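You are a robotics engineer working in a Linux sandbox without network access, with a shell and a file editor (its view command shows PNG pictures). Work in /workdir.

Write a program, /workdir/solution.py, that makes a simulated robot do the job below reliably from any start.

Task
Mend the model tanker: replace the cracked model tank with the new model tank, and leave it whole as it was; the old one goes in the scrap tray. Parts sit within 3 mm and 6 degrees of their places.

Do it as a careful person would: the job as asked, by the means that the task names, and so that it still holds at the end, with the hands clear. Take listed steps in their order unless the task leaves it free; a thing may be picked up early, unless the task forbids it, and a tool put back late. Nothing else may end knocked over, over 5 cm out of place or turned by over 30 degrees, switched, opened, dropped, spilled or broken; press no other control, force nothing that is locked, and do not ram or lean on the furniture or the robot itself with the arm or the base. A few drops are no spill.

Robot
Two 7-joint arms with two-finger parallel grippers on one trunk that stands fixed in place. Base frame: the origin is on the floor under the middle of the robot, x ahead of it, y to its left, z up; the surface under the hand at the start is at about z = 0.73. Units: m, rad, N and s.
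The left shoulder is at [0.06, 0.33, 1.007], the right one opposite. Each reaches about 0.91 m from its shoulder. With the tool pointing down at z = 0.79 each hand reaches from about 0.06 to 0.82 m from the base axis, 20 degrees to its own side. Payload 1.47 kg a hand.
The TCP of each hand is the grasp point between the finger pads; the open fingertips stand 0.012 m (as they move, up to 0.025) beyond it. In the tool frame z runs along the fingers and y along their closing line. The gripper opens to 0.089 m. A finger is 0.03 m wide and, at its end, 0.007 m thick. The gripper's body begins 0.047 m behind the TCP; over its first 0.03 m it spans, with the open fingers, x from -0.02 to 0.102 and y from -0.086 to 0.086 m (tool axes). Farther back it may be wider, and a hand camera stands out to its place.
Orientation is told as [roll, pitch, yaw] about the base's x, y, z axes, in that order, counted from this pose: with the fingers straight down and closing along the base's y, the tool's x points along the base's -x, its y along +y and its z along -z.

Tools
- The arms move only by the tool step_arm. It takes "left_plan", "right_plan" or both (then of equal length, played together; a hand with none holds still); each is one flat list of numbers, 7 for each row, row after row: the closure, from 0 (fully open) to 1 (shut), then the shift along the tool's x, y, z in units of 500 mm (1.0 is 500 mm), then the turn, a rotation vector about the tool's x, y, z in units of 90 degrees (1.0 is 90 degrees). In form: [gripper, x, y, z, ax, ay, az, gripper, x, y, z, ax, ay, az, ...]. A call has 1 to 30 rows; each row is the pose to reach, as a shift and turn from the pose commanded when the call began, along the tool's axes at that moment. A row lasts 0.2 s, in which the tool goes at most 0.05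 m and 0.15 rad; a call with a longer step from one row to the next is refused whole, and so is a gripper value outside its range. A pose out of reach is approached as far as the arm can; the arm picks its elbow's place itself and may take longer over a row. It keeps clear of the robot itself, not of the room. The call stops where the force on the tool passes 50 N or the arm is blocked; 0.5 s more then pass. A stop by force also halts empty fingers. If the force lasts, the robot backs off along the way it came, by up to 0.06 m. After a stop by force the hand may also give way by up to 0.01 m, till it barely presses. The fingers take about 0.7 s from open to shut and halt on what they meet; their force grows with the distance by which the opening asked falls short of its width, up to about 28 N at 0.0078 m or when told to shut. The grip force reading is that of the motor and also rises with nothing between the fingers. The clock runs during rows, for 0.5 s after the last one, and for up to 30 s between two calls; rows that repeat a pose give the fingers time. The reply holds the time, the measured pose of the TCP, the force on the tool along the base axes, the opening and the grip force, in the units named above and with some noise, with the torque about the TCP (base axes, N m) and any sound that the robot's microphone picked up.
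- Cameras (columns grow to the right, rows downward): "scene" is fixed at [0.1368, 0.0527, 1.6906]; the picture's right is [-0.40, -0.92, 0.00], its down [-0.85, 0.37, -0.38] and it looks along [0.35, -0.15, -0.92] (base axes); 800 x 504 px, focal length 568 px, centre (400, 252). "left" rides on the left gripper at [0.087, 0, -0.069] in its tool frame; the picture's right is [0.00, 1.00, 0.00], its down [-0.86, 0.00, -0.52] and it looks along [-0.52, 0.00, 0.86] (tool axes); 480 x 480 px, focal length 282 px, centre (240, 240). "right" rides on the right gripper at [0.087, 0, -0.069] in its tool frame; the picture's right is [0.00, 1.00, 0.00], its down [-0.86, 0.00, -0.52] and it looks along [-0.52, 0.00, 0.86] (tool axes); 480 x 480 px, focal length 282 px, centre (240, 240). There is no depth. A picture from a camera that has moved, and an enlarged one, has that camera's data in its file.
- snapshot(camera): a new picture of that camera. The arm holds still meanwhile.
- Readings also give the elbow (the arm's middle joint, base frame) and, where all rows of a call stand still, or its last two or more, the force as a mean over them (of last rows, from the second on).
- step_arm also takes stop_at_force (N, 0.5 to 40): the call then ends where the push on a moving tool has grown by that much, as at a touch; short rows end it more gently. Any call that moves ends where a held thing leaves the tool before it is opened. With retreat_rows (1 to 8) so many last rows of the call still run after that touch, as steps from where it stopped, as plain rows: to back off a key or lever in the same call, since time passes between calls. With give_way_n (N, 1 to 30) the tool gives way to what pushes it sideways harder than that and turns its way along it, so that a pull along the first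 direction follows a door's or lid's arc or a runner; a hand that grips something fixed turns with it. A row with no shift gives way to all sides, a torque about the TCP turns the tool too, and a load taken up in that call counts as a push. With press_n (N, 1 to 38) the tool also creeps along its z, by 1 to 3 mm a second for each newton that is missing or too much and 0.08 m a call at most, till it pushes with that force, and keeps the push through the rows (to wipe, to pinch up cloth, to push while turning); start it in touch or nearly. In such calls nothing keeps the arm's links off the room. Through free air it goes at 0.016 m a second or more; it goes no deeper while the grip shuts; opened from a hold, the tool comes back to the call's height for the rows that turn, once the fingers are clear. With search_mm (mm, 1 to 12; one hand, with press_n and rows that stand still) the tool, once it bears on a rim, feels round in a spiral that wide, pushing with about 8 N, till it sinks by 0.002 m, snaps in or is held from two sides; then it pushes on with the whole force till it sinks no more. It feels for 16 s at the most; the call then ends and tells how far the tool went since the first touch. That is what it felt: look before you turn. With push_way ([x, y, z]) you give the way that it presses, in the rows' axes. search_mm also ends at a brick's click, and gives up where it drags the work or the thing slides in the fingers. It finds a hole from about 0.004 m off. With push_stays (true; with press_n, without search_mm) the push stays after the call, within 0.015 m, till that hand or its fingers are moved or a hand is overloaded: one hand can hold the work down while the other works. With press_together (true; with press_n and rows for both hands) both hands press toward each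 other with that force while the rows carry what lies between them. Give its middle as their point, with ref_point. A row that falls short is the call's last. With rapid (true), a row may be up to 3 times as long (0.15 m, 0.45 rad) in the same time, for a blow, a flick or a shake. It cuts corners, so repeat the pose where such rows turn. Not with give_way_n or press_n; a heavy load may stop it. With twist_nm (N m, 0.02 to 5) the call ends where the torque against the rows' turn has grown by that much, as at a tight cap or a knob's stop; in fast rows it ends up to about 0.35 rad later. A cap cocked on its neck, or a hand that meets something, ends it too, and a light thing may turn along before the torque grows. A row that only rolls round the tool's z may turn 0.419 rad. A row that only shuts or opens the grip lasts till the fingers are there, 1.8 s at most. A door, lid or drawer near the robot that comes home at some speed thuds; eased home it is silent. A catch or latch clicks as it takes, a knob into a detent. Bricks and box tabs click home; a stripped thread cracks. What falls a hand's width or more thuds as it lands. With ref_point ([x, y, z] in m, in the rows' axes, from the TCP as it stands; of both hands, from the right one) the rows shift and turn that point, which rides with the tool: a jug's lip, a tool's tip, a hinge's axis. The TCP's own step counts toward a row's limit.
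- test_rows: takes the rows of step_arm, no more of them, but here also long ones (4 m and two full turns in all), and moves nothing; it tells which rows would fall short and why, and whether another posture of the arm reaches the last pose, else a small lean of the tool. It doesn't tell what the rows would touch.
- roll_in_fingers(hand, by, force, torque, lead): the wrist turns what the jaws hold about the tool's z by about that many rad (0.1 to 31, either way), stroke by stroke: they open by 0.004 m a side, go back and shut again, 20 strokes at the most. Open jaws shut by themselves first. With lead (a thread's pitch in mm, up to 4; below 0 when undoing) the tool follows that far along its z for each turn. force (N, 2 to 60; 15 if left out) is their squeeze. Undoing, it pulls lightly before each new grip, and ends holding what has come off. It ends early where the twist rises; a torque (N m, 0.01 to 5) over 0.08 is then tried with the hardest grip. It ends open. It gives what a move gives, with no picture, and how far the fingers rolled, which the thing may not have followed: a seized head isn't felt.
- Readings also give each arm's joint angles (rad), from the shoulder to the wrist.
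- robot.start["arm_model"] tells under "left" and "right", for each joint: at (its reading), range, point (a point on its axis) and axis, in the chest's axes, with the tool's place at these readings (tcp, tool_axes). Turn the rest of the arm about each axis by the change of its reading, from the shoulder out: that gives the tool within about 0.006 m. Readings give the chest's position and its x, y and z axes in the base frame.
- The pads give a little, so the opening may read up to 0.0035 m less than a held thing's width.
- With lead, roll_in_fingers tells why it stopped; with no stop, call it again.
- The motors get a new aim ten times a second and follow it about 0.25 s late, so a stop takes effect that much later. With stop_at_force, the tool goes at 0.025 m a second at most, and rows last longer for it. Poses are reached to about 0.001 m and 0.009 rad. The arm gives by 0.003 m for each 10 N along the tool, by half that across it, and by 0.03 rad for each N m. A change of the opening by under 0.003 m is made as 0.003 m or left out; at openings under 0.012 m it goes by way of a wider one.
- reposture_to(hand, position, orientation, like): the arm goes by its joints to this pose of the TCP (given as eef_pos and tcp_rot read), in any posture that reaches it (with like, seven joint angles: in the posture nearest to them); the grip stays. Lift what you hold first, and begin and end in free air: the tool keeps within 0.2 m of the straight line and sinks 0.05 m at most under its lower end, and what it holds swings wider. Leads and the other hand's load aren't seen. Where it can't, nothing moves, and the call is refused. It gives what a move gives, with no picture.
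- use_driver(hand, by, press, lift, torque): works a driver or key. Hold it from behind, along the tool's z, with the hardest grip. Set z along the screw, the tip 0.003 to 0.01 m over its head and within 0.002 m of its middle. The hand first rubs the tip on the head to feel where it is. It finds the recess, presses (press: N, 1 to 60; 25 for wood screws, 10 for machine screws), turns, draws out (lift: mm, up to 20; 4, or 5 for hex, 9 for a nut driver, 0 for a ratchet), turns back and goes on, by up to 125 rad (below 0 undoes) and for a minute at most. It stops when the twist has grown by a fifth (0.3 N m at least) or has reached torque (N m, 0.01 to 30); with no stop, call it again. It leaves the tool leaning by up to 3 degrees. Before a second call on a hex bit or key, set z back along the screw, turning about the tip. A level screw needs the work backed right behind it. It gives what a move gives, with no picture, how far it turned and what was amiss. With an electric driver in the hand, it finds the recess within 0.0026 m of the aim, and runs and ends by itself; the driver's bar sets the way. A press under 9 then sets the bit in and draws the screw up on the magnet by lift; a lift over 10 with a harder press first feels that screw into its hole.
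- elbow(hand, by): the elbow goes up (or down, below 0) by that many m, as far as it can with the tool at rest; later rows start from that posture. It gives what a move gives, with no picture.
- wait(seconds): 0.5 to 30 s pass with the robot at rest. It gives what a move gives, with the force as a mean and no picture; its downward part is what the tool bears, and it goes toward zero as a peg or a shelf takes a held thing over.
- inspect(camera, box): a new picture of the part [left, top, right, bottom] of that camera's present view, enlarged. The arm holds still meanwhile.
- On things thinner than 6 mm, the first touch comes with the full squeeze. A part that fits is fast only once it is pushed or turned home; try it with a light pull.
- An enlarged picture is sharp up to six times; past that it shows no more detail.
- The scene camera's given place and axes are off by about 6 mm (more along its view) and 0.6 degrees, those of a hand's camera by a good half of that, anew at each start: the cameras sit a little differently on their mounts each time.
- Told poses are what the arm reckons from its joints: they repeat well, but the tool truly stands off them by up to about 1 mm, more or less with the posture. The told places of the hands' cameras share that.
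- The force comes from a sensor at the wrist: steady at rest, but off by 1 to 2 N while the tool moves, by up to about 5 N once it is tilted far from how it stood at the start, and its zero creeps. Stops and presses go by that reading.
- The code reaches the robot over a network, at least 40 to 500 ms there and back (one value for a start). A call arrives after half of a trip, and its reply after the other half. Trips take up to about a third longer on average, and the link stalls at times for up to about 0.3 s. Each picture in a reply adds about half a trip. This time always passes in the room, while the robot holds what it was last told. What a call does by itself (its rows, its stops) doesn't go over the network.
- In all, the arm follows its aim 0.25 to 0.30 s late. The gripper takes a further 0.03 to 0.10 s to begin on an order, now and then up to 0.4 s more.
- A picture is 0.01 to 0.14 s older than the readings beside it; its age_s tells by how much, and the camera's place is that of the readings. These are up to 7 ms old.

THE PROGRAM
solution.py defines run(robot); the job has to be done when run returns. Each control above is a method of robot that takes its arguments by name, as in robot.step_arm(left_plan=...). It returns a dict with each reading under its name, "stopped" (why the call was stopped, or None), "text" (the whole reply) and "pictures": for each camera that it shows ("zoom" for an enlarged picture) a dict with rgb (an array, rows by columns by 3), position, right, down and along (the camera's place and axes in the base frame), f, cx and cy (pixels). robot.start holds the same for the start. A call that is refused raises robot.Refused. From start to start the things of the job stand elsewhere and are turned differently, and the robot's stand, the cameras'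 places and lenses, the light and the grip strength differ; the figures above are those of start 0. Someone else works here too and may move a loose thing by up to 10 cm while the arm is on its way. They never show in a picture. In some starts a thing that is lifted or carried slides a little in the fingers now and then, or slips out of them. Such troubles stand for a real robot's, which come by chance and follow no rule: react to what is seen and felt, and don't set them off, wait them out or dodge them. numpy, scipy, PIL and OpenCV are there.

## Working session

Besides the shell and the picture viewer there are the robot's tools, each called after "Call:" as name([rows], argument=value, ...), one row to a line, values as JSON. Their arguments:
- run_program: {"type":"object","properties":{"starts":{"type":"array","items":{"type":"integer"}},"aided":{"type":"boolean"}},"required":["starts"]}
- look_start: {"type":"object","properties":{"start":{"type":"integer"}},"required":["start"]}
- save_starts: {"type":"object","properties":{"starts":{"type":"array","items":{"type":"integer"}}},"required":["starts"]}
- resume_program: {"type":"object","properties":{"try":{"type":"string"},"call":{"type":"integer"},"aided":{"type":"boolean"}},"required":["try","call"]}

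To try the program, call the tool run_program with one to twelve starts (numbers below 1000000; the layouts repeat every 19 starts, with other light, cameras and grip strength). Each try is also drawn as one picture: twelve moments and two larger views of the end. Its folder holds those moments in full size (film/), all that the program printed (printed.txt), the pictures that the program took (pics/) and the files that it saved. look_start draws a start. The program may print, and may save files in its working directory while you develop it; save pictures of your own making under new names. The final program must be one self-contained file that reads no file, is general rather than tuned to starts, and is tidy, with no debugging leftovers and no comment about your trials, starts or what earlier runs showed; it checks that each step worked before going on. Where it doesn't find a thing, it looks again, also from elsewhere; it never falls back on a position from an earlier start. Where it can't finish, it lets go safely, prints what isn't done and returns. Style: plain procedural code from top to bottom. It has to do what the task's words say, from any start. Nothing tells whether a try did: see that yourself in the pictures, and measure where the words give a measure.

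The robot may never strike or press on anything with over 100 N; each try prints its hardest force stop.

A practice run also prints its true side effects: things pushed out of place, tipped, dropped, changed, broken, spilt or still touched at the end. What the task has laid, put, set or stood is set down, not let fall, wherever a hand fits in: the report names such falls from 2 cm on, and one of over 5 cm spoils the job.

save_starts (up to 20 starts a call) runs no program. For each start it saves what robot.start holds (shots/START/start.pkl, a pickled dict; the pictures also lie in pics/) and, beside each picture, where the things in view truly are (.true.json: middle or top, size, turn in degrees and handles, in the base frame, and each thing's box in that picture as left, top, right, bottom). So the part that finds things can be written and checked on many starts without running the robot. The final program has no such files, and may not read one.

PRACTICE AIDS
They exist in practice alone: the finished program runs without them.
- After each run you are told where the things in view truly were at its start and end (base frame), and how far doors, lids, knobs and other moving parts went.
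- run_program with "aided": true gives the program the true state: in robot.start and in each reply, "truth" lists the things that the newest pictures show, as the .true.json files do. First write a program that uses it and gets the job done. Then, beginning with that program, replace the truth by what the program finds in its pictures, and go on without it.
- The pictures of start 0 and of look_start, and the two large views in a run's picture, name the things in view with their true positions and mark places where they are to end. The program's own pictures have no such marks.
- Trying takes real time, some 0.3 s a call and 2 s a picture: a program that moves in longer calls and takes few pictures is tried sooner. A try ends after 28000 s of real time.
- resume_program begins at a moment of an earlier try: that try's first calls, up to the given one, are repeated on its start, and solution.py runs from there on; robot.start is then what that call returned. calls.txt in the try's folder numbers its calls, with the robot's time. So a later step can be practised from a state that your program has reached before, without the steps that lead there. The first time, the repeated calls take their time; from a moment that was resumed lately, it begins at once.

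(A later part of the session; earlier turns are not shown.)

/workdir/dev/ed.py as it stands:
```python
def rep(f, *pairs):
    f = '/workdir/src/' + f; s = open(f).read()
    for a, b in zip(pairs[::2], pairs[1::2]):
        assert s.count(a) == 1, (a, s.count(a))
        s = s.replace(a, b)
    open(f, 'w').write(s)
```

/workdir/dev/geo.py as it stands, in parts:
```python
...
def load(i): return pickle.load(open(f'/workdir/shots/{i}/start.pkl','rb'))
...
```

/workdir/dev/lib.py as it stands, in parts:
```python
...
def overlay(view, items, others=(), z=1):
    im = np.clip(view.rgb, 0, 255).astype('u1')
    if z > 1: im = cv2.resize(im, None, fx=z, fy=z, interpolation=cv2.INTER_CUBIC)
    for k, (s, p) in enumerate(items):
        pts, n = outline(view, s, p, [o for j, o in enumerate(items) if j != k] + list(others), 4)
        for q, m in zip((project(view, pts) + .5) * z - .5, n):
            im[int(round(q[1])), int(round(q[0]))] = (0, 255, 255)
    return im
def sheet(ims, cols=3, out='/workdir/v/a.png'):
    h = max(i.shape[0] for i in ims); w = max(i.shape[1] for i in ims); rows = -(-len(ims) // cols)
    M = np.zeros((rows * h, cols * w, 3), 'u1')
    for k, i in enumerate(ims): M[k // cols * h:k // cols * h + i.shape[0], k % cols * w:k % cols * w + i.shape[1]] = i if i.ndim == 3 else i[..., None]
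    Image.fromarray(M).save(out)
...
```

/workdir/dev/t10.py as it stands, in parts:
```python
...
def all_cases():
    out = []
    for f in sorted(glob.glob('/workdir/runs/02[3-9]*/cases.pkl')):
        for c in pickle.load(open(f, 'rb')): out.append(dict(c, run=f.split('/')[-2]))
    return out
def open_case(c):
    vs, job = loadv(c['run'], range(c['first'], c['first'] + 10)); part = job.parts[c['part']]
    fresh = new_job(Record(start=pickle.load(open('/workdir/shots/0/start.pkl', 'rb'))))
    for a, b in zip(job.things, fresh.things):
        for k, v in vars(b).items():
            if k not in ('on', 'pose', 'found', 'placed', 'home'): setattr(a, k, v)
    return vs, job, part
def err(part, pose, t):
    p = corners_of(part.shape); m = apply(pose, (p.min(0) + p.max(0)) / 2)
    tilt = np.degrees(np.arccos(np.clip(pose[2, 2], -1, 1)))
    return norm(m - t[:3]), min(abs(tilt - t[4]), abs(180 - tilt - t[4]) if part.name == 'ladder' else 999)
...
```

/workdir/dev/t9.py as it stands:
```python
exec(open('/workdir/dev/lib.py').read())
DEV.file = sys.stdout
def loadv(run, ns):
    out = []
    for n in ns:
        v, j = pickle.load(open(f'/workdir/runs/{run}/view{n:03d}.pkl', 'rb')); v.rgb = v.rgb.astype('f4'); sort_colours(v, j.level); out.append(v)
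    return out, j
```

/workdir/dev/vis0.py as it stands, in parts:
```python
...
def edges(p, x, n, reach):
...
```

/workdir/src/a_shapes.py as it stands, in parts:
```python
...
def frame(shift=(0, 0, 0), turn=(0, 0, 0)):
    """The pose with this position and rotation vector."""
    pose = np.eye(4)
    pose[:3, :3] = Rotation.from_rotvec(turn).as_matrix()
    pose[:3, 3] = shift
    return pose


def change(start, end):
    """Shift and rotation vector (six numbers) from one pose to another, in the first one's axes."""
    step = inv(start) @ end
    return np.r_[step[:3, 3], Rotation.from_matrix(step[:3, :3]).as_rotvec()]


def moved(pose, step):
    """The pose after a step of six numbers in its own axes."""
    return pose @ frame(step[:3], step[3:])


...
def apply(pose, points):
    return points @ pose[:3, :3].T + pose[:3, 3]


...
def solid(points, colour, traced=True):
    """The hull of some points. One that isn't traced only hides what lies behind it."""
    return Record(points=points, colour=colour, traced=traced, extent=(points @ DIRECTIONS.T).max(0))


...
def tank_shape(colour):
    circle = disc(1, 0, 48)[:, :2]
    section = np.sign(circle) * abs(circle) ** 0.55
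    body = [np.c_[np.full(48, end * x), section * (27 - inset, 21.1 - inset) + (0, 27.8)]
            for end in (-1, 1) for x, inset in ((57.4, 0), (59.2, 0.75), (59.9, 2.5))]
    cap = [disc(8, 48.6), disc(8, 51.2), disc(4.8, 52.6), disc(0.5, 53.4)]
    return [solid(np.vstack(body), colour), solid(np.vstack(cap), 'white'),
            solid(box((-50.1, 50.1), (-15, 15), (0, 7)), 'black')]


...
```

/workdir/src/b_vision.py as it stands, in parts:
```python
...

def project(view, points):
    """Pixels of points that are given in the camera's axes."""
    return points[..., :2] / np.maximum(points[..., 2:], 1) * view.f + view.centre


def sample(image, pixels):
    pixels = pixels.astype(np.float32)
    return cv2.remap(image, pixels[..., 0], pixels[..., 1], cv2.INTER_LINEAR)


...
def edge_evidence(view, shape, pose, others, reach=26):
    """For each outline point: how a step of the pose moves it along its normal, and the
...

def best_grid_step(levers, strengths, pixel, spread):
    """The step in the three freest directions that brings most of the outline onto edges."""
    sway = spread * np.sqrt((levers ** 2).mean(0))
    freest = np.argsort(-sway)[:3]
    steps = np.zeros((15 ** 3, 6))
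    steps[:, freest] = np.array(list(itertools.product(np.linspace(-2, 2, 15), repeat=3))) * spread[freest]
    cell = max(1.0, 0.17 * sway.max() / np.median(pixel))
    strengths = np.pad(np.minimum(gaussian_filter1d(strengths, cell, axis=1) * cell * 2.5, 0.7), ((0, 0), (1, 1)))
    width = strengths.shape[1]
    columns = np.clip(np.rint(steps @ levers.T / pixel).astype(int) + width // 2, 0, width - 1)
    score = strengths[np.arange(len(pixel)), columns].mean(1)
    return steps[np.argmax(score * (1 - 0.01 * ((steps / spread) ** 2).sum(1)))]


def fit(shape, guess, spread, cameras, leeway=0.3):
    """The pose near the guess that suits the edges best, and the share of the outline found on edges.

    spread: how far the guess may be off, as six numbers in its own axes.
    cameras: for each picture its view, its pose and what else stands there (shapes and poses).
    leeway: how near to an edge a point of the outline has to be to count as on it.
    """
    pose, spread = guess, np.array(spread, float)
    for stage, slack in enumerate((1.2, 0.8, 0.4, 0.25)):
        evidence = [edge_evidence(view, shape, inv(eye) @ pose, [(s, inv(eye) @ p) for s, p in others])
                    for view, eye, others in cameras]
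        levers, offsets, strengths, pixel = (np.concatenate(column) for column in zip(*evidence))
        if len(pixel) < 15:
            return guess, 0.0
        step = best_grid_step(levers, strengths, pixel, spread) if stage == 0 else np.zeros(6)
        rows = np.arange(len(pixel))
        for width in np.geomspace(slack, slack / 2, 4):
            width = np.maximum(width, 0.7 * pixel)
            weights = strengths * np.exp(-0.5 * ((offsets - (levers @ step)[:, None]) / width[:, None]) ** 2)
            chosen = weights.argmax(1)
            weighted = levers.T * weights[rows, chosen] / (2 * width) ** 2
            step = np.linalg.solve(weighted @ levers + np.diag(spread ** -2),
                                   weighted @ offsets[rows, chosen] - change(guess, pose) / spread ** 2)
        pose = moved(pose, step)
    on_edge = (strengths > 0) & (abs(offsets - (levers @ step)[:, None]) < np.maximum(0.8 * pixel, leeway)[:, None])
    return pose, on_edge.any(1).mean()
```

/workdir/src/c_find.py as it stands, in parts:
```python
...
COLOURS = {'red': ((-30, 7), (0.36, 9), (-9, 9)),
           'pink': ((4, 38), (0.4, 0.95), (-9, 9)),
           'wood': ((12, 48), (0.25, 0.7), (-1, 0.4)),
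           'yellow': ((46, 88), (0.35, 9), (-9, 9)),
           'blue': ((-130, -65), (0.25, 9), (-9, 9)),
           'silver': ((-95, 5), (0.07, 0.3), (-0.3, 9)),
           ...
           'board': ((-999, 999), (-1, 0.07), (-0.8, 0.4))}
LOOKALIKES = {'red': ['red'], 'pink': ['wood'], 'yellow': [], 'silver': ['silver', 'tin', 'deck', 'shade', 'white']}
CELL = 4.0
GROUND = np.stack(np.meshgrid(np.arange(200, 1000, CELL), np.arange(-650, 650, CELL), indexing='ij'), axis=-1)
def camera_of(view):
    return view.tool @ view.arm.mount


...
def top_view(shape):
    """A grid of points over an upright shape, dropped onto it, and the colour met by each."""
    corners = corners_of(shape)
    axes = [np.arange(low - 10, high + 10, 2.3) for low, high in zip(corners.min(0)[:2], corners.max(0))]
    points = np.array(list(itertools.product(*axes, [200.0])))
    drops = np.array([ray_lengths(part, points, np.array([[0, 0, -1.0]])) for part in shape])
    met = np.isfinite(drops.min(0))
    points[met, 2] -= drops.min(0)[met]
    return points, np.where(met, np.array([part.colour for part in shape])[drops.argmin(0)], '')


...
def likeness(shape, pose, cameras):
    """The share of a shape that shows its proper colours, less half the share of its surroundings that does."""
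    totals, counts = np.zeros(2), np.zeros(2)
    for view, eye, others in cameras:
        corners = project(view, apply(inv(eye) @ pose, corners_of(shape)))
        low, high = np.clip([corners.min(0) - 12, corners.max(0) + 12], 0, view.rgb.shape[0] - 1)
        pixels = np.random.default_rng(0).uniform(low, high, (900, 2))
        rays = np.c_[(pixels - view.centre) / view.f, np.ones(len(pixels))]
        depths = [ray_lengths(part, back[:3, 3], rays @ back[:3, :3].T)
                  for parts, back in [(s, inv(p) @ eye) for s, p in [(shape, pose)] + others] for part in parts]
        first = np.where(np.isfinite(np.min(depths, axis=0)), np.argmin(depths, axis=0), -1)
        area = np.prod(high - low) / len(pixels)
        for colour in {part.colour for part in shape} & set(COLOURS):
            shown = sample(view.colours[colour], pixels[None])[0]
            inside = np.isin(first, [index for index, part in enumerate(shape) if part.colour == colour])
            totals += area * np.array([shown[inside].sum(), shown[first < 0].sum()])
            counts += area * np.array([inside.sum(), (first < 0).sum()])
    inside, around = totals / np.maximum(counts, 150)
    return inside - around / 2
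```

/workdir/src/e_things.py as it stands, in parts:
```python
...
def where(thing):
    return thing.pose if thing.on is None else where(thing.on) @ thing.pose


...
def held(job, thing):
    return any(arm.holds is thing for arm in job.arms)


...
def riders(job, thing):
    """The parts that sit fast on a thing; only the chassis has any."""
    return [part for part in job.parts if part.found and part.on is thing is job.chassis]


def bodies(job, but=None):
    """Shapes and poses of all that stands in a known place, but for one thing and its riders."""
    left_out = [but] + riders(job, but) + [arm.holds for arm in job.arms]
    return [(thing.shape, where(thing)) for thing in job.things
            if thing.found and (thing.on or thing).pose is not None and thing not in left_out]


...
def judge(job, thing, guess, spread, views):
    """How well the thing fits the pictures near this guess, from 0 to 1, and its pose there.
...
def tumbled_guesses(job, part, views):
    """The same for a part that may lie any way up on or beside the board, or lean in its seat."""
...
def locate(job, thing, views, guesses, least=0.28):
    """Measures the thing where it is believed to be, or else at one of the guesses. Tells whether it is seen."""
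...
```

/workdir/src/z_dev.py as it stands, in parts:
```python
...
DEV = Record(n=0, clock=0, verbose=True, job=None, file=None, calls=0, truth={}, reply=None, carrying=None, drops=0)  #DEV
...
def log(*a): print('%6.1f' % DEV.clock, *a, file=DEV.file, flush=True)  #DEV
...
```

```bash
cd /workdir; dev/sum.sh 041_start6[679] | cut -c1-420 | head -40; n=$(grep -n "DROP" runs/041_start69/log.txt | head -1 | cut -d: -f1); sed -n "$((n-3)),$((n+140))p" runs/041_start69/log.txt | grep -v -E "view|  c[0-9]+ " | cut -c1-170 | awk '/judge/{c++; if(c>30)next} {print}' | head -75
```

```text
== 041_start66

 18.0 ladder False R.0 p9:-0.1 R.0 st-1.1 pk 
 53.2 rear strap False R.0 <pop> p4.5:0.1 p9:-0.2 R.0 st-1.2 pk 
 90.2 front strap False L.0 p4.5:-6.5 BR <pop> p6:-0.5 p10:-0.5 p14:-0.2 L.0 st-1.4 pk 
 149.4 cracked tank True R.0 p9:-0.3 R.0 st-0.9 OK -5.0 0.4 -1.6 
 180.6 new tank True L.0 p9:-0.5 L.0 !! the new tank slipped out of the fingers <thud> {rear s0.47} 
 283.7 new tank True L.0w54c5 p9:-0.3 L.0w54c5 d-0.1 OK -0.5 0.4 -0.1 
 329.3 front strap True L.0 p9:0.0 L.0 !! the front strap slipped out of the fingers !! the left hand fell short of its aim <thud, thud, thud> {chassis s0.39} {front s0.43} {front s0.42} 
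 422.4 front strap True L.3w4c8 {front s0.39} p9:0.3 HOLD[4.3, -0.1, -2.1, 0.0, -4.1, -0.1] L.3w4c8 st0.6 pk 
 466.5 front strap True L.7 {front s0.48} p9:-0.2 L.8 st-0.6 pk 
 496.6 front strap True L.0 p9:-0.3 L.0 {chassis s0.48} d5.2 d5.6 d5.3 d6.1 d0.6 <snap> P26.5 OK -0.2 0.3 0.4 
 604.0 rear strap True R.0 p9:0.4 R.0 !! the rear strap slipped out of the fingers <thud, thud> {rear s0.04} {rear s0.05} !! not found: rear strap {rear s0.39} {rear s0.14} !! not found: rear strap {rear s0.13} !! not found: rear strap {rear s0.16} 
 911.1 rear strap True !! no hand can get at the rear strap {rear s0.00} {rear s0.46} 
 960.7 rear strap True !! no hand can get at the rear strap {rear s0.00} 
 1002.6 rear strap True !! no hand can get at the rear strap {rear s0.00} 
 1044.6 rear strap True !! no hand can get at the rear strap {rear s0.00} {rear s0.48} 
 1087.5 rear strap True !! no hand can get at the rear strap END GAVE UP
== 041_start67

 18.4 ladder False L.0 L.0 p9:-0.2 L.0 st-0.8 pk 
 62.6 rear strap False R.0 <pop> p4.5:0.0 p9:-0.5 R.0 st-1.1 pk 
 96.9 front strap False L.2 p4.5:-6.2 <pop> BR p6:0.0 p10:-0.2 p14:-0.1 L.1 st-0.7 pk 
 161.7 cracked tank True R.0 p9:-0.4 R.0 HOLD[-0.0, -0.0, 5.8, 0.0, 0.1, 0.1] st0.6 OK -0.0 1.4 -1.2 
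 197.3 new tank True L.0 p9:-1.3 L.0 !! the new tank slipped out of the fingers <thud> <crash> {new s0.09} {new s0.12} !! not found: new tank {new s0.12} {new s0.16} !! not found: new tank {new s0.11} {new s0.12} {new s0.21} !! not found: new tank {new s0.11} {new s0.15} !! not found: new tank {new s0.12} {new s0.14} !! not found: new tank {new s0.10} {new s0.17} !! not found: new tank {new s0.11} {new s0.14} !! not 
== 041_start69

 18.4 ladder False R.0 p9:0.0 R.0 st0.5 pk 
 55.7 rear strap False R.0 <pop> p4.5:0.0 p9:-0.1 R.0 st-0.4 pk 
 90.3 front strap False R.3 p4.5:-6.4 BR <pop> p6:-0.6 p10:-0.9 p14:-0.5 R.3 st0.0 pk 
 157.4 cracked tank True R.0 p9:-0.5 R.0 st-0.9 OK -1.7 -3.4 -1.5 
 186.1 new tank True L.2 p9:-0.2 L.2 st-0.2 pk 
 218.8 new tank True R.3 R.5w54c5 p9:-1.3 R.6w54c5 !! the new tank slipped out of the fingers {chassis s0.34} {new s0.48} 
 296.6 new tank True R.2w59c8 !! the fingers did not close on the new tank 
 338.2 new tank True R.2w59c8 !! the fingers did not close on the new tank {chassis s0.49} 
 374.7 new tank True R.1w59c8 !! the fingers did not close on the new tank {chassis s0.42} {new s0.44} 
 413.4 new tank True R.0w59c8 !! the fingers did not close on the new tank {new s0.38} 
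 452.4 new tank True R.1w59c8 !! the fingers did not close on the new tank {chassis s0.48} 
 488.4 new tank True R.2w59c8 !! the fingers did not close on the new tank {chassis s0.42} {new s0.42} 
 526.8 new tank True R.1w59c8 !! the fingers did not close on the new tank {chassis s0.48} {new s0.49} 
 247.0    judge chassis 0.82 0.92 at [ 716.5 -159.4  738.9  -85.2    0. ] moved [-0.23  0.05  0.34  0.   -0.01  0.13]
 247.0 locate chassis 0.79 [ 716.5 -159.4  738.9  -85.2    0. ] ERR [-0.   1.5  0.3] yaw -0.2 tilt 0
 249.4 DROP new tank
 252.0 TROUBLE the new tank slipped out of the fingers
 270.6 board 0.67 [ 704. -122.] 0.0
 270.6    judge chassis 0.37 0.86 at [ 716.8 -160.4  740.6  -84.3    0.1] moved [0.97 0.25 1.97 0.03 0.08 0.9 ]
 270.6    judge chassis 0.33 0.85 at [ 717.1 -159.   738.8  -84.9    0. ] moved [-2.94  1.36  0.19  0.02  0.03  0.14]
 270.6    judge chassis 0.38 0.86 at [ 716.7 -160.3  741.   -84.1    0.1] moved [ 1.27 -0.48  2.21  0.02  0.08  0.72]
 270.6    judge chassis 0.29 0.66 at [ 704.9 -161.8  739.   -91.8    0. ] moved [-0.64  4.81  0.39 -0.01 -0.    3.21]
 270.6    judge chassis 0.32 0.77 at [ 711.1 -161.9  740.1  -88.6    0. ] moved [-0.04  6.24  1.05  0.02 -0.02  3.23]
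 270.6    judge chassis 0.25 0.69 at [ 730.4 -158.   738.1  -77.1    0. ] moved [-0.4  -1.59 -0.56 -0.01  0.02 -2.12]
 270.6    judge chassis 0.23 0.69 at [ 729.7 -159.5  738.4  -76.7    0. ] moved [ 1.32 -1.    0.3   0.    0.01  0.38]
 270.6    judge chassis 0.15 0.41 at [708.   56.3 738.7  90.8   0. ] moved [ 6.26  0.05  0.07 -0.    0.02  0.77]
 270.6    judge chassis 0.16 0.41 at [707.1  57.5 738.8  91.2   0. ] moved [ 1.25  0.81  0.04 -0.01  0.    0.47]
 270.6 locate chassis 0.34 [ 716.8 -160.4  740.6  -84.3    0.1] ERR [0.  0.5 2. ] yaw 0.7 tilt 0
 270.6    judge scrap tray 0.96 0.68 at [ 691.  -382.9  739.5  -90.2    0. ] moved [-2.36 -1.35  0.35  0.02 -0.    0.1 ]
 270.6 locate scrap tray 0.79 [ 691.  -382.9  739.5  -90.2    0. ] ERR [-1.   1.1  0.5] yaw -0.2 tilt 0
 270.6    judge cracked tank 0.82 0.74 at [ 689.6 -383.1  742.4  -90.9    0.2] moved [ 2.    2.    0.41 -0.01  0.01 -0.32]
 270.6    judge cracked tank 0.73 0.74 at [ 711.7 -383.7  752.1  -91.1   51.3] moved [ 0.08  1.71 -0.19 -0.27 -0.02 -0.2 ]
 270.6    judge cracked tank 0.57 0.85 at [ 670.6 -383.   751.7  -90.9   51.8] moved [ 0.1   0.58  2.05 -0.26 -0.06  0.06]
 270.6    judge cracked tank 0.36 0.85 at [ 717.2 -383.6  766.5  -90.7   90. ] moved [-0.04  0.4  -0.9  -0.02  0.2   0.12]
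 270.6    judge cracked tank 0.52 0.81 at [ 664.9 -382.9  766.9  -90.8   89.8] moved [ 0.05 -0.74  1.99  0.16 -0.12 -0.1 ]
 270.6    judge cracked tank 0.36 0.74 at [ 690.5 -383.4  793.   -90.8  179.8] moved [ 0.11 -0.91 -0.45  0.18  0.14 -0.15]
 270.6 locate cracked tank 0.71 [ 689.6 -383.1  742.4  -90.9    0.2] ERR [0.6 0.8 0.1] yaw 0.1 tilt 0
 270.6    judge front strap 0.92 0.95 at [ 584.  -312.2  739.1    4.4    0. ] moved [-0.91  1.53 -0.04 -0.   -0.    0.13]
 270.6 locate front strap 0.89 [ 584.  -312.2  739.1    4.4    0. ] ERR [-0.   0.8 -0.2] yaw -0.6 tilt 0
 270.6    judge rear strap 0.78 0.76 at [607.4  44.9 739.3   4.2   0. ] moved [-0.74 -0.63  0.11  0.    0.   -0.05]
 270.6 locate rear strap 0.68 [607.4  44.9 739.3   4.2   0. ] ERR [ 0.4 -1.1 -0. ] yaw 0.2 tilt 0
 270.6    judge ladder 0.69 0.85 at [ 608.5 -171.4  740.5  -86.     0. ] moved [ 0.65  0.18  1.38  0.   -0.   -0.08]
 270.6    judge ladder 0.70 0.85 at [ 608.5 -171.3  740.7  -85.9    0. ] moved [ 1.36  0.35  1.59  0.   -0.   -0.94]
 270.6    judge ladder 0.77 0.85 at [ 608.4 -171.3  741.2  -86.     0. ] moved [-0.07 -0.1   0.47  0.   -0.   -0.02]
 270.6    judge ladder 0.68 0.77 at [ 609.2 -181.4  740.7  -86.     0. ] moved [-8.46  1.92  1.54  0.    0.   -0.98]
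 270.6    judge ladder 0.74 0.77 at [ 609.1 -181.2  741.2  -86.     0. ] moved [-0.18 -0.11  0.52  0.    0.   -0.02]
 270.6    judge ladder 0.56 0.66 at [ 606.3 -141.5  740.6  -85.9    0. ] moved [-0.33  2.35  1.49  0.   -0.   -0.91]
 270.6    judge ladder 0.69 0.72 at [ 606.9 -151.3  741.2  -86.     0. ] moved [ 9.84 -0.07  0.59  0.   -0.   -0.05]
 270.6    judge ladder 0.60 0.65 at [ 610.6 -201.4  740.5  -86.     0. ] moved [-8.66 -0.62  1.38  0.    0.   -0.97]
 270.6    judge ladder 0.66 0.65 at [ 610.5 -201.2  741.1  -86.     0. ] moved [-0.25 -0.14  0.59  0.    0.   -0.04]
 270.6    judge ladder 0.78 0.77 at [ 607.6 -161.4  741.4  -86.     0.1] moved [ 0.06 -0.04  0.25  0.01  0.07 -0.01]
 270.6    judge ladder 0.78 0.77 at [ 609.  -181.2  741.4  -86.     0. ] moved [-0.03 -0.03  0.17  0.04 -0.   -0.04]
 270.6 locate ladder 0.71 [ 608.4 -171.3  741.2  -86.     0. ] ERR [0.4 0.7 2.1] yaw 0.0 tilt 0
 296.6    merits [0.9  0.89 0.89 0.89 0.88 0.88 0.88 0.88 0.88 0.87]
 296.6 locate new tank 0.48 [ 739.9 -158.4  792.9   94.9   55. ] ERR [ 1.1 -0.3 -1.8] yaw -0.1 tilt 0
 296.6 board 0.67 [ 704. -122.] 0.0
 296.6 ==== new tank True
 296.6 plan new tank 44.5 right tilt 0.21 0.52 w 59 c 8 cam 1.0 to [704.   70.  745.3   5.7  24.1] None stretch [592, 599]
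 313.2 locate new tank 0.75 [ 738.4 -157.6  793.9   94.9   54.6] ERR [-0.2  0.4 -0.6] yaw -0.1 tilt 0
 319.9 TROUBLE the fingers did not close on the new tank
 338.2 board 0.66 [ 704. -122.] 0.0
 338.2 locate chassis 0.51 [ 716.4 -160.7  740.3  -85.3    0.1] ERR [-0.2  0.2  1.7] yaw -0.3 tilt 0
 338.2 locate scrap tray 0.81 [ 690.9 -382.5  739.9  -90.1    0. ] ERR [-1.1  1.5  0.9] yaw -0.1 tilt 0
 338.2 locate cracked tank 0.81 [ 688.1 -383.1  742.5  -90.7    0.2] ERR [-0.9  0.8  0.2] yaw 0.3 tilt 0
 338.2 locate new tank 0.58 [ 739.9 -157.   791.8   94.9   54.8] ERR [ 2.2  1.  -2.8] yaw -0.1 tilt 0
 338.2 locate front strap 0.98 [ 583.7 -312.2  739.4    4.4    0. ] ERR [-0.3  0.8  0.1] yaw -0.6 tilt 0
 338.2 locate rear strap 0.99 [607.2  45.  739.4   4.2   0. ] ERR [ 0.2 -1.   0.1] yaw 0.2 tilt 0
 338.2 locate ladder 0.61 [ 607.8 -171.3  740.2  -86.     0. ] ERR [-0.2  0.7  1.1] yaw 0.0 tilt 0
 338.2 board 0.66 [ 704. -122.] 0.0
 338.2 ==== new tank True
 338.2 plan new tank 52.0 right tilt 0.21 0.52 w 59 c 8 cam 1.0 to [704.   70.  745.6   4.7  24.1] None stretch [593, 598]
```

```bash
cd /workdir; awk '$1=="296.6" || $1=="313.2"' runs/041_start69/log.txt | grep -E "judge|view" | cut -c1-150; grep view runs/041_start69/log.txt | awk '$1>250 && $1<340' | tr '\n' ';'
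```

```text
 296.6 view 33 c149
 296.6    judge new tank 0.28 0.60 at [ 716.2 -160.3  827.2   94.2    0.3] moved [-2.    0.17  0.65  0.02  0.21 -0.41]
 296.6    judge new tank 0.44 0.90 at [ 718.6 -160.4  787.1   94.7    6.9] moved [-0.24  0.42 -1.48 -2.76 -0.1  -0.19]
 296.6    judge new tank 0.45 0.90 at [ 718.9 -160.6  787.1   94.7    7.6] moved [-0.2  -0.3  -0.1  -0.71  0.23  0.06]
 296.6    judge new tank 0.27 0.92 at [ 743.6 -158.6  812.7   96.2   85.4] moved [ 0.55  1.21  4.31  1.8  -1.16  0.79]
 296.6    judge new tank 0.39 0.91 at [ 742.5 -158.2  812.9   94.9   85.9] moved [ 0.45 -0.1   1.   -0.44  1.22 -1.67]
 296.6    judge new tank 0.51 0.88 at [ 739.9 -158.4  792.9   94.9   55. ] moved [ 1.39  4.17 -5.14 -2.74 -0.8   0.11]
 296.6    judge new tank 0.48 0.87 at [ 739.9 -158.2  792.7   94.9   55.1] moved [ 0.19  0.09 -0.16 -0.1  -0.03 -0.01]
 296.6    judge new tank 0.41 0.89 at [ 713.2 -161.2  788.3   94.6    6.8] moved [-0.14 -1.01 -1.35  2.37  1.59 -0.35]
 296.6    judge new tank 0.45 0.90 at [ 715.7 -161.3  787.5   94.6    6.2] moved [-0.23 -2.57 -0.5  -0.6   0.57 -0.05]
 296.6    judge new tank 0.35 0.93 at [ 745.5 -159.4  818.6   93.6   99.8] moved [-0.13  0.68  2.18 -1.26 -1.76  1.09]
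 296.6    judge new tank 0.35 0.93 at [ 745.8 -158.8  818.6   94.1  100.9] moved [ 0.57  0.12 -0.37 -1.18 -0.3  -1.23]
 296.6    judge new tank 0.47 0.90 at [ 732.3 -159.5  791.7   94.1   35.9] moved [ 0.16  5.05 -2.42  2.22 -0.66  0.67]
 296.6    judge new tank 0.51 0.90 at [ 731.5 -160.2  790.4   94.1   33.2] moved [-0.61  1.46 -0.56  2.75  0.7   0.45]
 296.6    judge new tank 0.41 0.90 at [ 700.4 -161.1  793.6   95.6   38.8] moved [ 0.78 -2.05 -1.5   1.28 -0.23  1.08]
 296.6    judge new tank 0.38 0.90 at [ 700.6 -161.1  793.5   95.5   38.8] moved [-0.01 -0.23 -0.05 -0.03 -0.03 -0.08]
 296.6    judge new tank 0.35 0.90 at [ 742.  -161.1  807.9   93.2   76.3] moved [-0.03  1.51  3.43 -2.49 -3.39 -0.48]
 296.6    judge new tank 0.34 0.89 at [ 742.  -161.1  807.7   93.3   76.8] moved [ 0.02  0.19  0.04 -0.42 -0.08 -0.1 ]
 296.6    judge new tank 0.45 0.90 at [ 718.3 -160.4  786.4   94.6    0.3] moved [-0.13 -1.5   0.83 -0.2  -0.16 -1.16]
 296.6    judge new tank 0.45 0.90 at [ 718.4 -160.6  786.5   94.6    0.4] moved [-0.15 -0.07  0.03 -0.12  0.18 -0.02]
 296.6    judge new tank 0.28 0.82 at [ 719.  -160.4  786.5   89.8   18.1] moved [-0.47 -2.16  0.79  0.02 -1.88 -5.64]
 296.6    judge new tank 0.27 0.82 at [ 718.7 -160.1  787.2   90.5   17.1] moved [ 0.09  0.28  0.77 -0.52 -1.04  0.67]
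 296.6    judge new tank 0.30 0.85 at [ 717.9 -159.   784.9   96.4   14.2] moved [ 0.94 -1.21 -1.15  1.05  6.01  0.63]
 296.6    judge new tank 0.28 0.85 at [ 717.2 -160.2  784.9   94.8   12.4] moved [-1.06  0.78  0.31 -1.01  1.77 -1.62]
 313.2 view 34 c151
 313.2    judge new tank 0.77 0.94 at [ 738.4 -157.6  793.9   94.9   54.6] moved [ 0.9  -0.09  1.73  0.39 -0.28 -0.24]
 270.6 view 28 c138; 270.6 view 29 c139; 286.1 view 30 c143; 289.5 view 31 c145; 293.1 view 32 c147; 296.6 view 33 c149; 313.2 view 34 c151; 338.2 view 35 c162; 338.2 view 36 c163;
```

```bash
cd /workdir; export OMP_NUM_THREADS=1 OPENBLAS_NUM_THREADS=1; cat > /tmp/c7.py <<'E'
exec(open('/workdir/dev/t9.py').read())
vs, job = loadv('041_start69', [30, 31, 32, 33, 34, 29])
part = job.parts[1]
vs2, job = loadv('041_start69', [33]); part = job.parts[1]
pose = frame((716.3, -160.3, 784), (0, 0, np.radians(94.8)))
ims = [overlay(v, [(part.shape, inv(camera_of(v)) @ pose)], [(s, inv(camera_of(v)) @ p) for s, p in v.own + bodies(job, part)]) for v in vs]
sheet(ims, 3)
for v in vs: judge(job, part, pose, (1, 1, 1, .01, .01, .01), [v])
E
python /tmp/c7.py | cut -c1-150
```

```text
   0.0    judge new tank 0.95 0.88 at [ 716.4 -161.9  783.5   94.9    0.2] moved [-1.59  0.06 -0.45  0.04 -0.15  0.1 ]
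   0.0    judge new tank 0.62 0.93 at [ 717.2 -160.9  783.7   94.6    0.3] moved [-0.65 -0.82 -0.32  0.23 -0.21 -0.21]
   0.0    judge new tank 0.90 0.95 at [ 717.7 -159.9  784.2   94.6    0.1] moved [ 0.28 -1.38  0.24  0.02  0.12 -0.23]
   0.0    judge new tank 0.64 0.94 at [ 716.6 -160.5  783.9   94.6    0.1] moved [-0.23 -0.27 -0.09 -0.04 -0.12 -0.2 ]
   0.0    judge new tank 0.70 0.98 at [ 716.2 -160.   783.1   94.7    0.1] moved [ 0.29  0.08 -0.87  0.09 -0.06 -0.13]
   0.0    judge new tank 0.80 0.85 at [ 715.5 -159.6  783.8   94.8    0.1] moved [ 0.77  0.77 -0.18 -0.09  0.02 -0.05]
```

View /workdir/v/a.png

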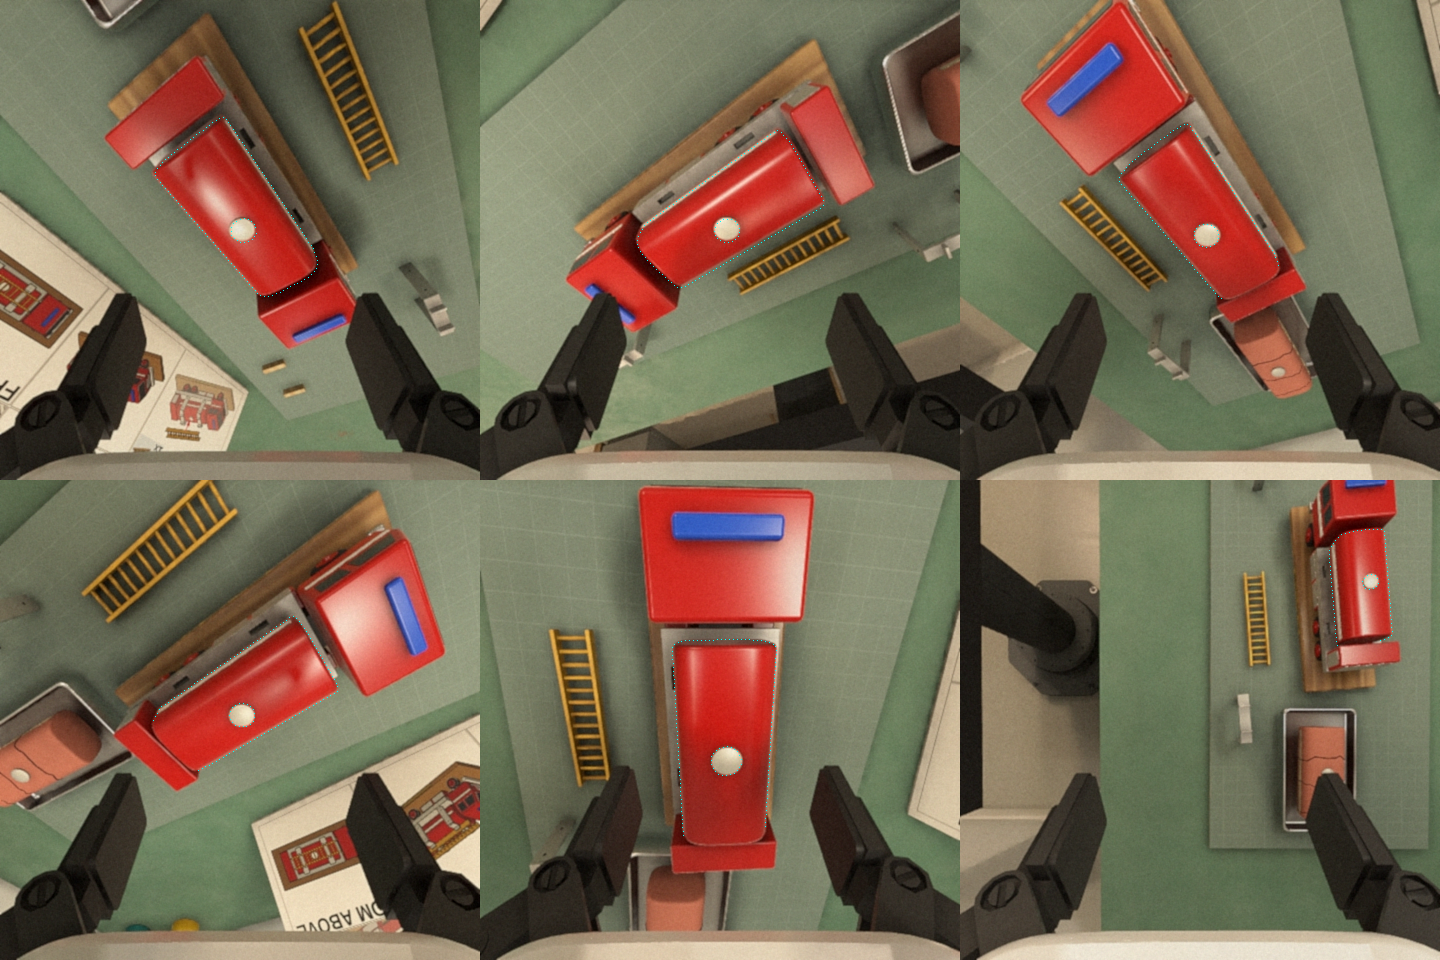

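```bash
cd /workdir; export OMP_NUM_THREADS=1 OPENBLAS_NUM_THREADS=1; cp -r src src_bak5; python - <<'E'
exec(open('dev/ed.py').read())
rep('c_find.py', '''    """The share of a shape that shows its proper colours, less half the share of its surroundings that does."""
    totals, counts = np.zeros(2), np.zeros(2)
''', '''    """The share of a shape that shows its proper colours, less half the shares of its
    surroundings and of its white pieces that do. A tank's white cap tells which way up it is."""
    totals, counts = np.zeros(3), np.zeros(3)
''', '''        for colour in {part.colour for part in shape} & set(COLOURS):
            shown = sample(view.colours[colour], pixels[None])[0]
            inside = np.isin(first, [index for index, part in enumerate(shape) if part.colour == colour])
            totals += area * np.array([shown[inside].sum(), shown[first < 0].sum()])
            counts += area * np.array([inside.sum(), (first < 0).sum()])
    inside, around = totals / np.maximum(counts, 150)
    return inside - around / 2
''', '''        met = np.array([part.colour for parts, _ in [(shape, pose)] for part in parts] + [''])[np.minimum(first, len(shape))]
        for colour in {part.colour for part in shape} & set(COLOURS):
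            zones = np.array([met == colour, first < 0, (met == 'white') & (colour == shape[0].colour)])
            totals += area * zones @ sample(view.colours[colour], pixels[None])[0]
            counts += area * zones.sum(1)
    DEV.like = totals / np.maximum(counts, 150)  #DEV
    return totals / np.maximum(counts, 150) @ (1, -0.5, -0.5)
''', "[part.colour for parts, _ in [(shape, pose)] for part in parts]", "[part.colour for part in shape]")
E
cat > dev/t22.py <<'E'
exec(open('/workdir/dev/t9.py').read())
from multiprocessing import Pool
cv2.setNumThreads(1)
DEV.file = open('/tmp/log.txt', 'w')
def one(d):
    run = d.split('/')[-1]; out = []; last = []; clock = None
    for l in open(d + '/log.txt'):
        w = l.split()
        if w[1] == 'view':
            if clock != w[0]: last = []
            last.append(int(w[2])); clock = w[0]
        elif w[1] == 'locate' and 'ERR' in l and ('tank' in w[3] or w[2] == 'chassis'):
            n = last[-1]
            try: vs, _ = loadv(run, last); _, job = loadv(run, [n + 1])
            except Exception as e: continue
            name = 'chassis' if w[2] == 'chassis' else w[2] + ' tank'
            thing = next(t for t in job.things if t.name == name)
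            v = [float(x) for x in l.split('[')[1].split(']')[0].split()]
            if held(job, thing) or thing.pose is None or norm(where(thing)[:3, 3] - v[:3]) > 1: continue
            shape = thing.shape + [solid(apply(part.pose, piece.points), piece.colour) for part in riders(job, thing) for piece in part.shape]
            likeness(shape, where(thing), [(v, camera_of(v), v.own + bodies(job, thing)) for v in vs])
            out.append((name, len(vs), run, n, DEV.like))
    return out
with Pool(2) as p: R = sum(p.map(one, sorted(glob.glob('/workdir/runs/03[68]_*'))), [])
for name in ('chassis', 'cracked tank', 'new tank'):
    for k in (1, 2):
        r = [x for x in R if x[0] == name and x[1] == k]; a = np.array([x[4][2] for x in r])
        print(name, k, len(a), np.percentile(a, [50, 90, 97, 100]), r[a.argmax()][2:4])
E
time python dev/t22.py; cat > /tmp/c7.py <<'E'
exec(open('/workdir/dev/t9.py').read())
vs, job = loadv('041_start69', [28, 29, 30, 31, 32, 33]); part = job.parts[1]
locate(job, part, vs[2:] + vs[:2], tumbled_guesses(job, part, vs[2:] + vs[:2]))
E
python /tmp/c7.py | cut -c1-100
```

```text
chassis 1 295 [0.   0.11 0.37 0.76] ('038_start61', 38)
chassis 2 16 [0.   0.09 0.33 0.49] ('038_start59', 6)
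cracked tank 1 19 [0.   0.09 0.1  0.12] ('038_start61', 19)
cracked tank 2 12 [0.01 0.04 0.12 0.16] ('036_start44', 26)
new tank 1 27 [0.06 0.17 0.22 0.35] ('038_start57', 38)
new tank 2 6 [0.1  0.18 0.23 0.25] ('038_start57', 6)
   0.0    merits [0.9  0.89 0.89 0.89 0.88 0.88 0.88 0.88 0.88 0.87]
   0.0    judge new tank 0.28 0.35 at [ 716.2 -160.3  827.2   94.2    0.3] moved [-2.    0.17  0.65 
   0.0    judge new tank 0.44 0.70 at [ 718.6 -160.4  787.1   94.7    6.9] moved [-0.24  0.42 -1.48 
   0.0    judge new tank 0.45 0.70 at [ 718.9 -160.6  787.1   94.7    7.6] moved [-0.2  -0.3  -0.1  
   0.0    judge new tank 0.27 0.49 at [ 743.6 -158.6  812.7   96.2   85.4] moved [ 0.55  1.21  4.31 
   0.0    judge new tank 0.39 0.50 at [ 742.5 -158.2  812.9   94.9   85.9] moved [ 0.45 -0.1   1.   
   0.0    judge new tank 0.51 0.39 at [ 739.9 -158.4  792.9   94.9   55. ] moved [ 1.39  4.17 -5.14 
   0.0    judge new tank 0.48 0.39 at [ 739.9 -158.2  792.7   94.9   55.1] moved [ 0.19  0.09 -0.16 
   0.0    judge new tank 0.41 0.75 at [ 713.2 -161.2  788.3   94.6    6.8] moved [-0.14 -1.01 -1.35 
   0.0    judge new tank 0.45 0.69 at [ 715.7 -161.3  787.5   94.6    6.2] moved [-0.23 -2.57 -0.5  
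   0.0    judge new tank 0.35 0.47 at [ 745.5 -159.4  818.6   93.6   99.8] moved [-0.13  0.68  2.18 
   0.0    judge new tank 0.35 0.46 at [ 745.8 -158.8  818.6   94.1  100.9] moved [ 0.57  0.12 -0.37 
   0.0    judge new tank 0.47 0.43 at [ 732.3 -159.5  791.7   94.1   35.9] moved [ 0.16  5.05 -2.42 
   0.0    judge new tank 0.51 0.45 at [ 731.5 -160.2  790.4   94.1   33.2] moved [-0.61  1.46 -0.56 
   0.0    judge new tank 0.41 0.43 at [ 700.4 -161.1  793.6   95.6   38.8] moved [ 0.78 -2.05 -1.5  
   0.0    judge new tank 0.38 0.43 at [ 700.6 -161.1  793.5   95.5   38.8] moved [-0.01 -0.23 -0.05 
   0.0    judge new tank 0.35 0.46 at [ 742.  -161.1  807.9   93.2   76.3] moved [-0.03  1.51  3.43 
   0.0    judge new tank 0.34 0.47 at [ 742.  -161.1  807.7   93.3   76.8] moved [ 0.02  0.19  0.04 
   0.0    judge new tank 0.45 0.80 at [ 718.3 -160.4  786.4   94.6    0.3] moved [-0.13 -1.5   0.83 
   0.0    judge new tank 0.45 0.79 at [ 718.4 -160.6  786.5   94.6    0.4] moved [-0.15 -0.07  0.03 
   0.0    judge new tank 0.28 0.32 at [ 719.  -160.4  786.5   89.8   18.1] moved [-0.47 -2.16  0.79 
   0.0    judge new tank 0.27 0.33 at [ 718.7 -160.1  787.2   90.5   17.1] moved [ 0.09  0.28  0.77 
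   0.0    judge new tank 0.30 0.52 at [ 717.9 -159.   784.9   96.4   14.2] moved [ 0.94 -1.21 -1.15 
   0.0    judge new tank 0.28 0.58 at [ 717.2 -160.2  784.9   94.8   12.4] moved [-1.06  0.78  0.31 
   0.0 locate new tank 0.40 [ 718.3 -160.4  786.4   94.6    0.3] 
real	0m32.532s
user	0m49.651s
sys	0m1.966s
```

```bash
cd /workdir; export OMP_NUM_THREADS=1 OPENBLAS_NUM_THREADS=1; python - <<'E'
exec(open('dev/ed.py').read())
rep('c_find.py', '''    """The share of a shape that shows its proper colours, less half the shares of its
    surroundings and of its white pieces that do. A tank's white cap tells which way up it is."""
''', '''    """The share of a shape that shows its proper colours, less half the share of its surroundings
    that does, and half the share of a tank's cap that shows the colour of a tank's body."""
''', "(met == 'white') & (colour == shape[0].colour)", "(met == 'cream') & (colour in ('red', 'pink'))",
"'silver': ['silver', 'tin', 'deck', 'shade', 'white']}", "\n              'silver': ['silver', 'tin', 'deck', 'shade', 'white', 'cream']}", "'yellow': [], \n", "'yellow': [],\n")
rep('a_shapes.py', "solid(np.vstack(cap), 'white')", "solid(np.vstack(cap), 'cream')")
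s = open('src/b_vision.py').read()
s = s[:s.index('def fit(')] + '''def settle(evidence, step, slack, centre, spread):
    """The step near this one that lays the outline best on the edges; it is drawn toward the centre."""
    levers, offsets, strengths, pixel = evidence
    rows = np.arange(len(pixel))
    for width in np.geomspace(slack, slack / 2, 4):
        width = np.maximum(width, 0.7 * pixel)
        weights = strengths * np.exp(-0.5 * ((offsets - (levers @ step)[:, None]) / width[:, None]) ** 2)
        chosen = weights.argmax(1)
        weighted = levers.T * weights[rows, chosen] / (2 * width) ** 2
        step = np.linalg.solve(weighted @ levers + np.diag(spread ** -2),
                               weighted @ offsets[rows, chosen] + centre / spread ** 2)
    return step


def fit(shape, guess, spread, cameras, leeway=0.3):
    """The pose near the guess that suits the edges best, and the share of the outline found on edges.

    spread: how far the guess may be off, as six numbers in its own axes.
    cameras: for each picture its view, its pose and what else stands there (shapes and poses).
    leeway: how near to an edge a point of the outline has to be to count as on it. Several
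    pictures never quite agree, so each of them may first shift the outline a little for itself.
    """
    pose, spread = guess, np.array(spread, float)
    for stage, slack in enumerate((1.2, 0.8, 0.4, 0.25)):
        each = [edge_evidence(view, shape, inv(eye) @ pose, [(s, inv(eye) @ p) for s, p in others])
                for view, eye, others in cameras]
        evidence = [np.concatenate(column) for column in zip(*each)]
        if len(evidence[0]) < 15:
            return guess, 0.0
        step = best_grid_step(evidence, spread) if stage == 0 else np.zeros(6)
        step = settle(evidence, step, slack, -change(guess, pose), spread)
        pose = moved(pose, step)
    on_edge = []
    for evidence in each:
        (levers, offsets, strengths, pixel), own = evidence, step
        for slack in (1.2, 0.5, 0.25) if len(each) > 1 and PERVIEW else ():
            own = settle(evidence, own, slack, step, CAMERA_ERROR)
        near = abs(offsets - (levers @ own)[:, None]) < np.maximum(0.8 * pixel, leeway)[:, None]
        on_edge += list((near & (strengths > 0)).any(1))
    return pose, np.mean(on_edge)
'''
s = s.replace('''def best_grid_step(levers, strengths, pixel, spread):
    """The step in the three freest directions that brings most of the outline onto edges."""
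''', '''def best_grid_step(evidence, spread):
    """The step in the three freest directions that brings most of the outline onto edges."""
    levers, _, strengths, pixel = evidence
''').replace('''def project(view''', '''CAMERA_ERROR = np.array([0.5, 0.5, 0.5, 0.002, 0.002, 0.002])
PERVIEW = True


def project(view''')
open('src/b_vision.py', 'w').write(s)
E
cat > dev/t23.py <<'E'
exec(open('/workdir/dev/t10.py').read())
from multiprocessing import Pool
import os
cv2.setNumThreads(1)
cases = all_cases()
def one(i):
    global PERVIEW
    c = cases[i]; vs, job, part = open_case(c); views = vs[6:] + vs[:2]; f = f'/tmp/guess{i}.pkl'
    if not os.path.exists(f): pickle.dump(tumbled_guesses(job, part, views), open(f, 'wb'))
    G = pickle.load(open(f, 'rb')); out = '%2d %-6s t%3d' % (i, part.name[:6], c['truth'][4])
    fitted = [(judge(job, part, g, s, views)[1], s) for g, s in G]
    for PERVIEW in (False, True):
        R = [judge(job, part, g, s, views) for g, s in fitted]
        E = [err(part, p, c['truth']) for s, p in R]
        right = [s for (s, p), e in zip(R, E) if e[0] < 5 and e[1] < 8]; wrong = [s for (s, p), e in zip(R, E) if e[0] > 7 or e[1] > 15]; far = [s for (s, p), e in zip(R, E) if e[0] > 30]
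        out += ' | %.2f %.2f %.2f' % (max(right, default=0), max(wrong, default=0), max(far, default=0))
    return out
with Pool(2) as p:
    for o in p.imap(one, range(len(cases))): print(o, flush=True)
E
time timeout 570 python dev/t23.py
```

```text
 0 ladder t180 | 0.71 0.64 0.00 | 0.84 0.75 0.00
 1 rear s t 90 | 0.59 0.32 0.24 | 0.59 0.32 0.23
 2 front  t 78 | 0.54 0.37 0.03 | 0.61 0.39 0.03
 3 ladder t124 | 0.74 0.59 0.12 | 0.80 0.65 0.12
 4 ladder t  0 | 0.66 0.60 0.44 | 0.74 0.67 0.50
 5 rear s t  0 | 0.67 0.48 0.26 | 0.71 0.53 0.27
 6 ladder t180 | 0.65 0.59 0.00 | 0.82 0.74 0.00
 7 rear s t180 | 0.65 0.00 0.00 | 0.67 0.00 0.00
 8 front  t 20 | 0.68 0.40 0.00 | 0.72 0.44 0.00
 9 ladder t  0 | 0.81 0.71 0.47 | 0.83 0.73 0.49
10 rear s t 20 | 0.69 0.49 0.18 | 0.72 0.51 0.19
11 ladder t  0 | 0.68 0.62 0.49 | 0.77 0.69 0.54
12 rear s t 90 | 0.51 0.41 0.24 | 0.58 0.44 0.24
13 front  t 90 | 0.53 0.33 0.10 | 0.57 0.36 0.10
14 cracke t  0 | 0.72 0.36 0.00 | 0.77 0.40 0.00
15 new ta t  0 | 0.62 0.28 0.04 | 0.68 0.30 0.04
16 ladder t  0 | 0.89 0.78 0.00 | 0.91 0.80 0.00
17 ladder t 57 | 0.68 0.60 0.11 | 0.79 0.66 0.11
real	3m25.834s
user	6m32.551s
sys	0m7.087s
```

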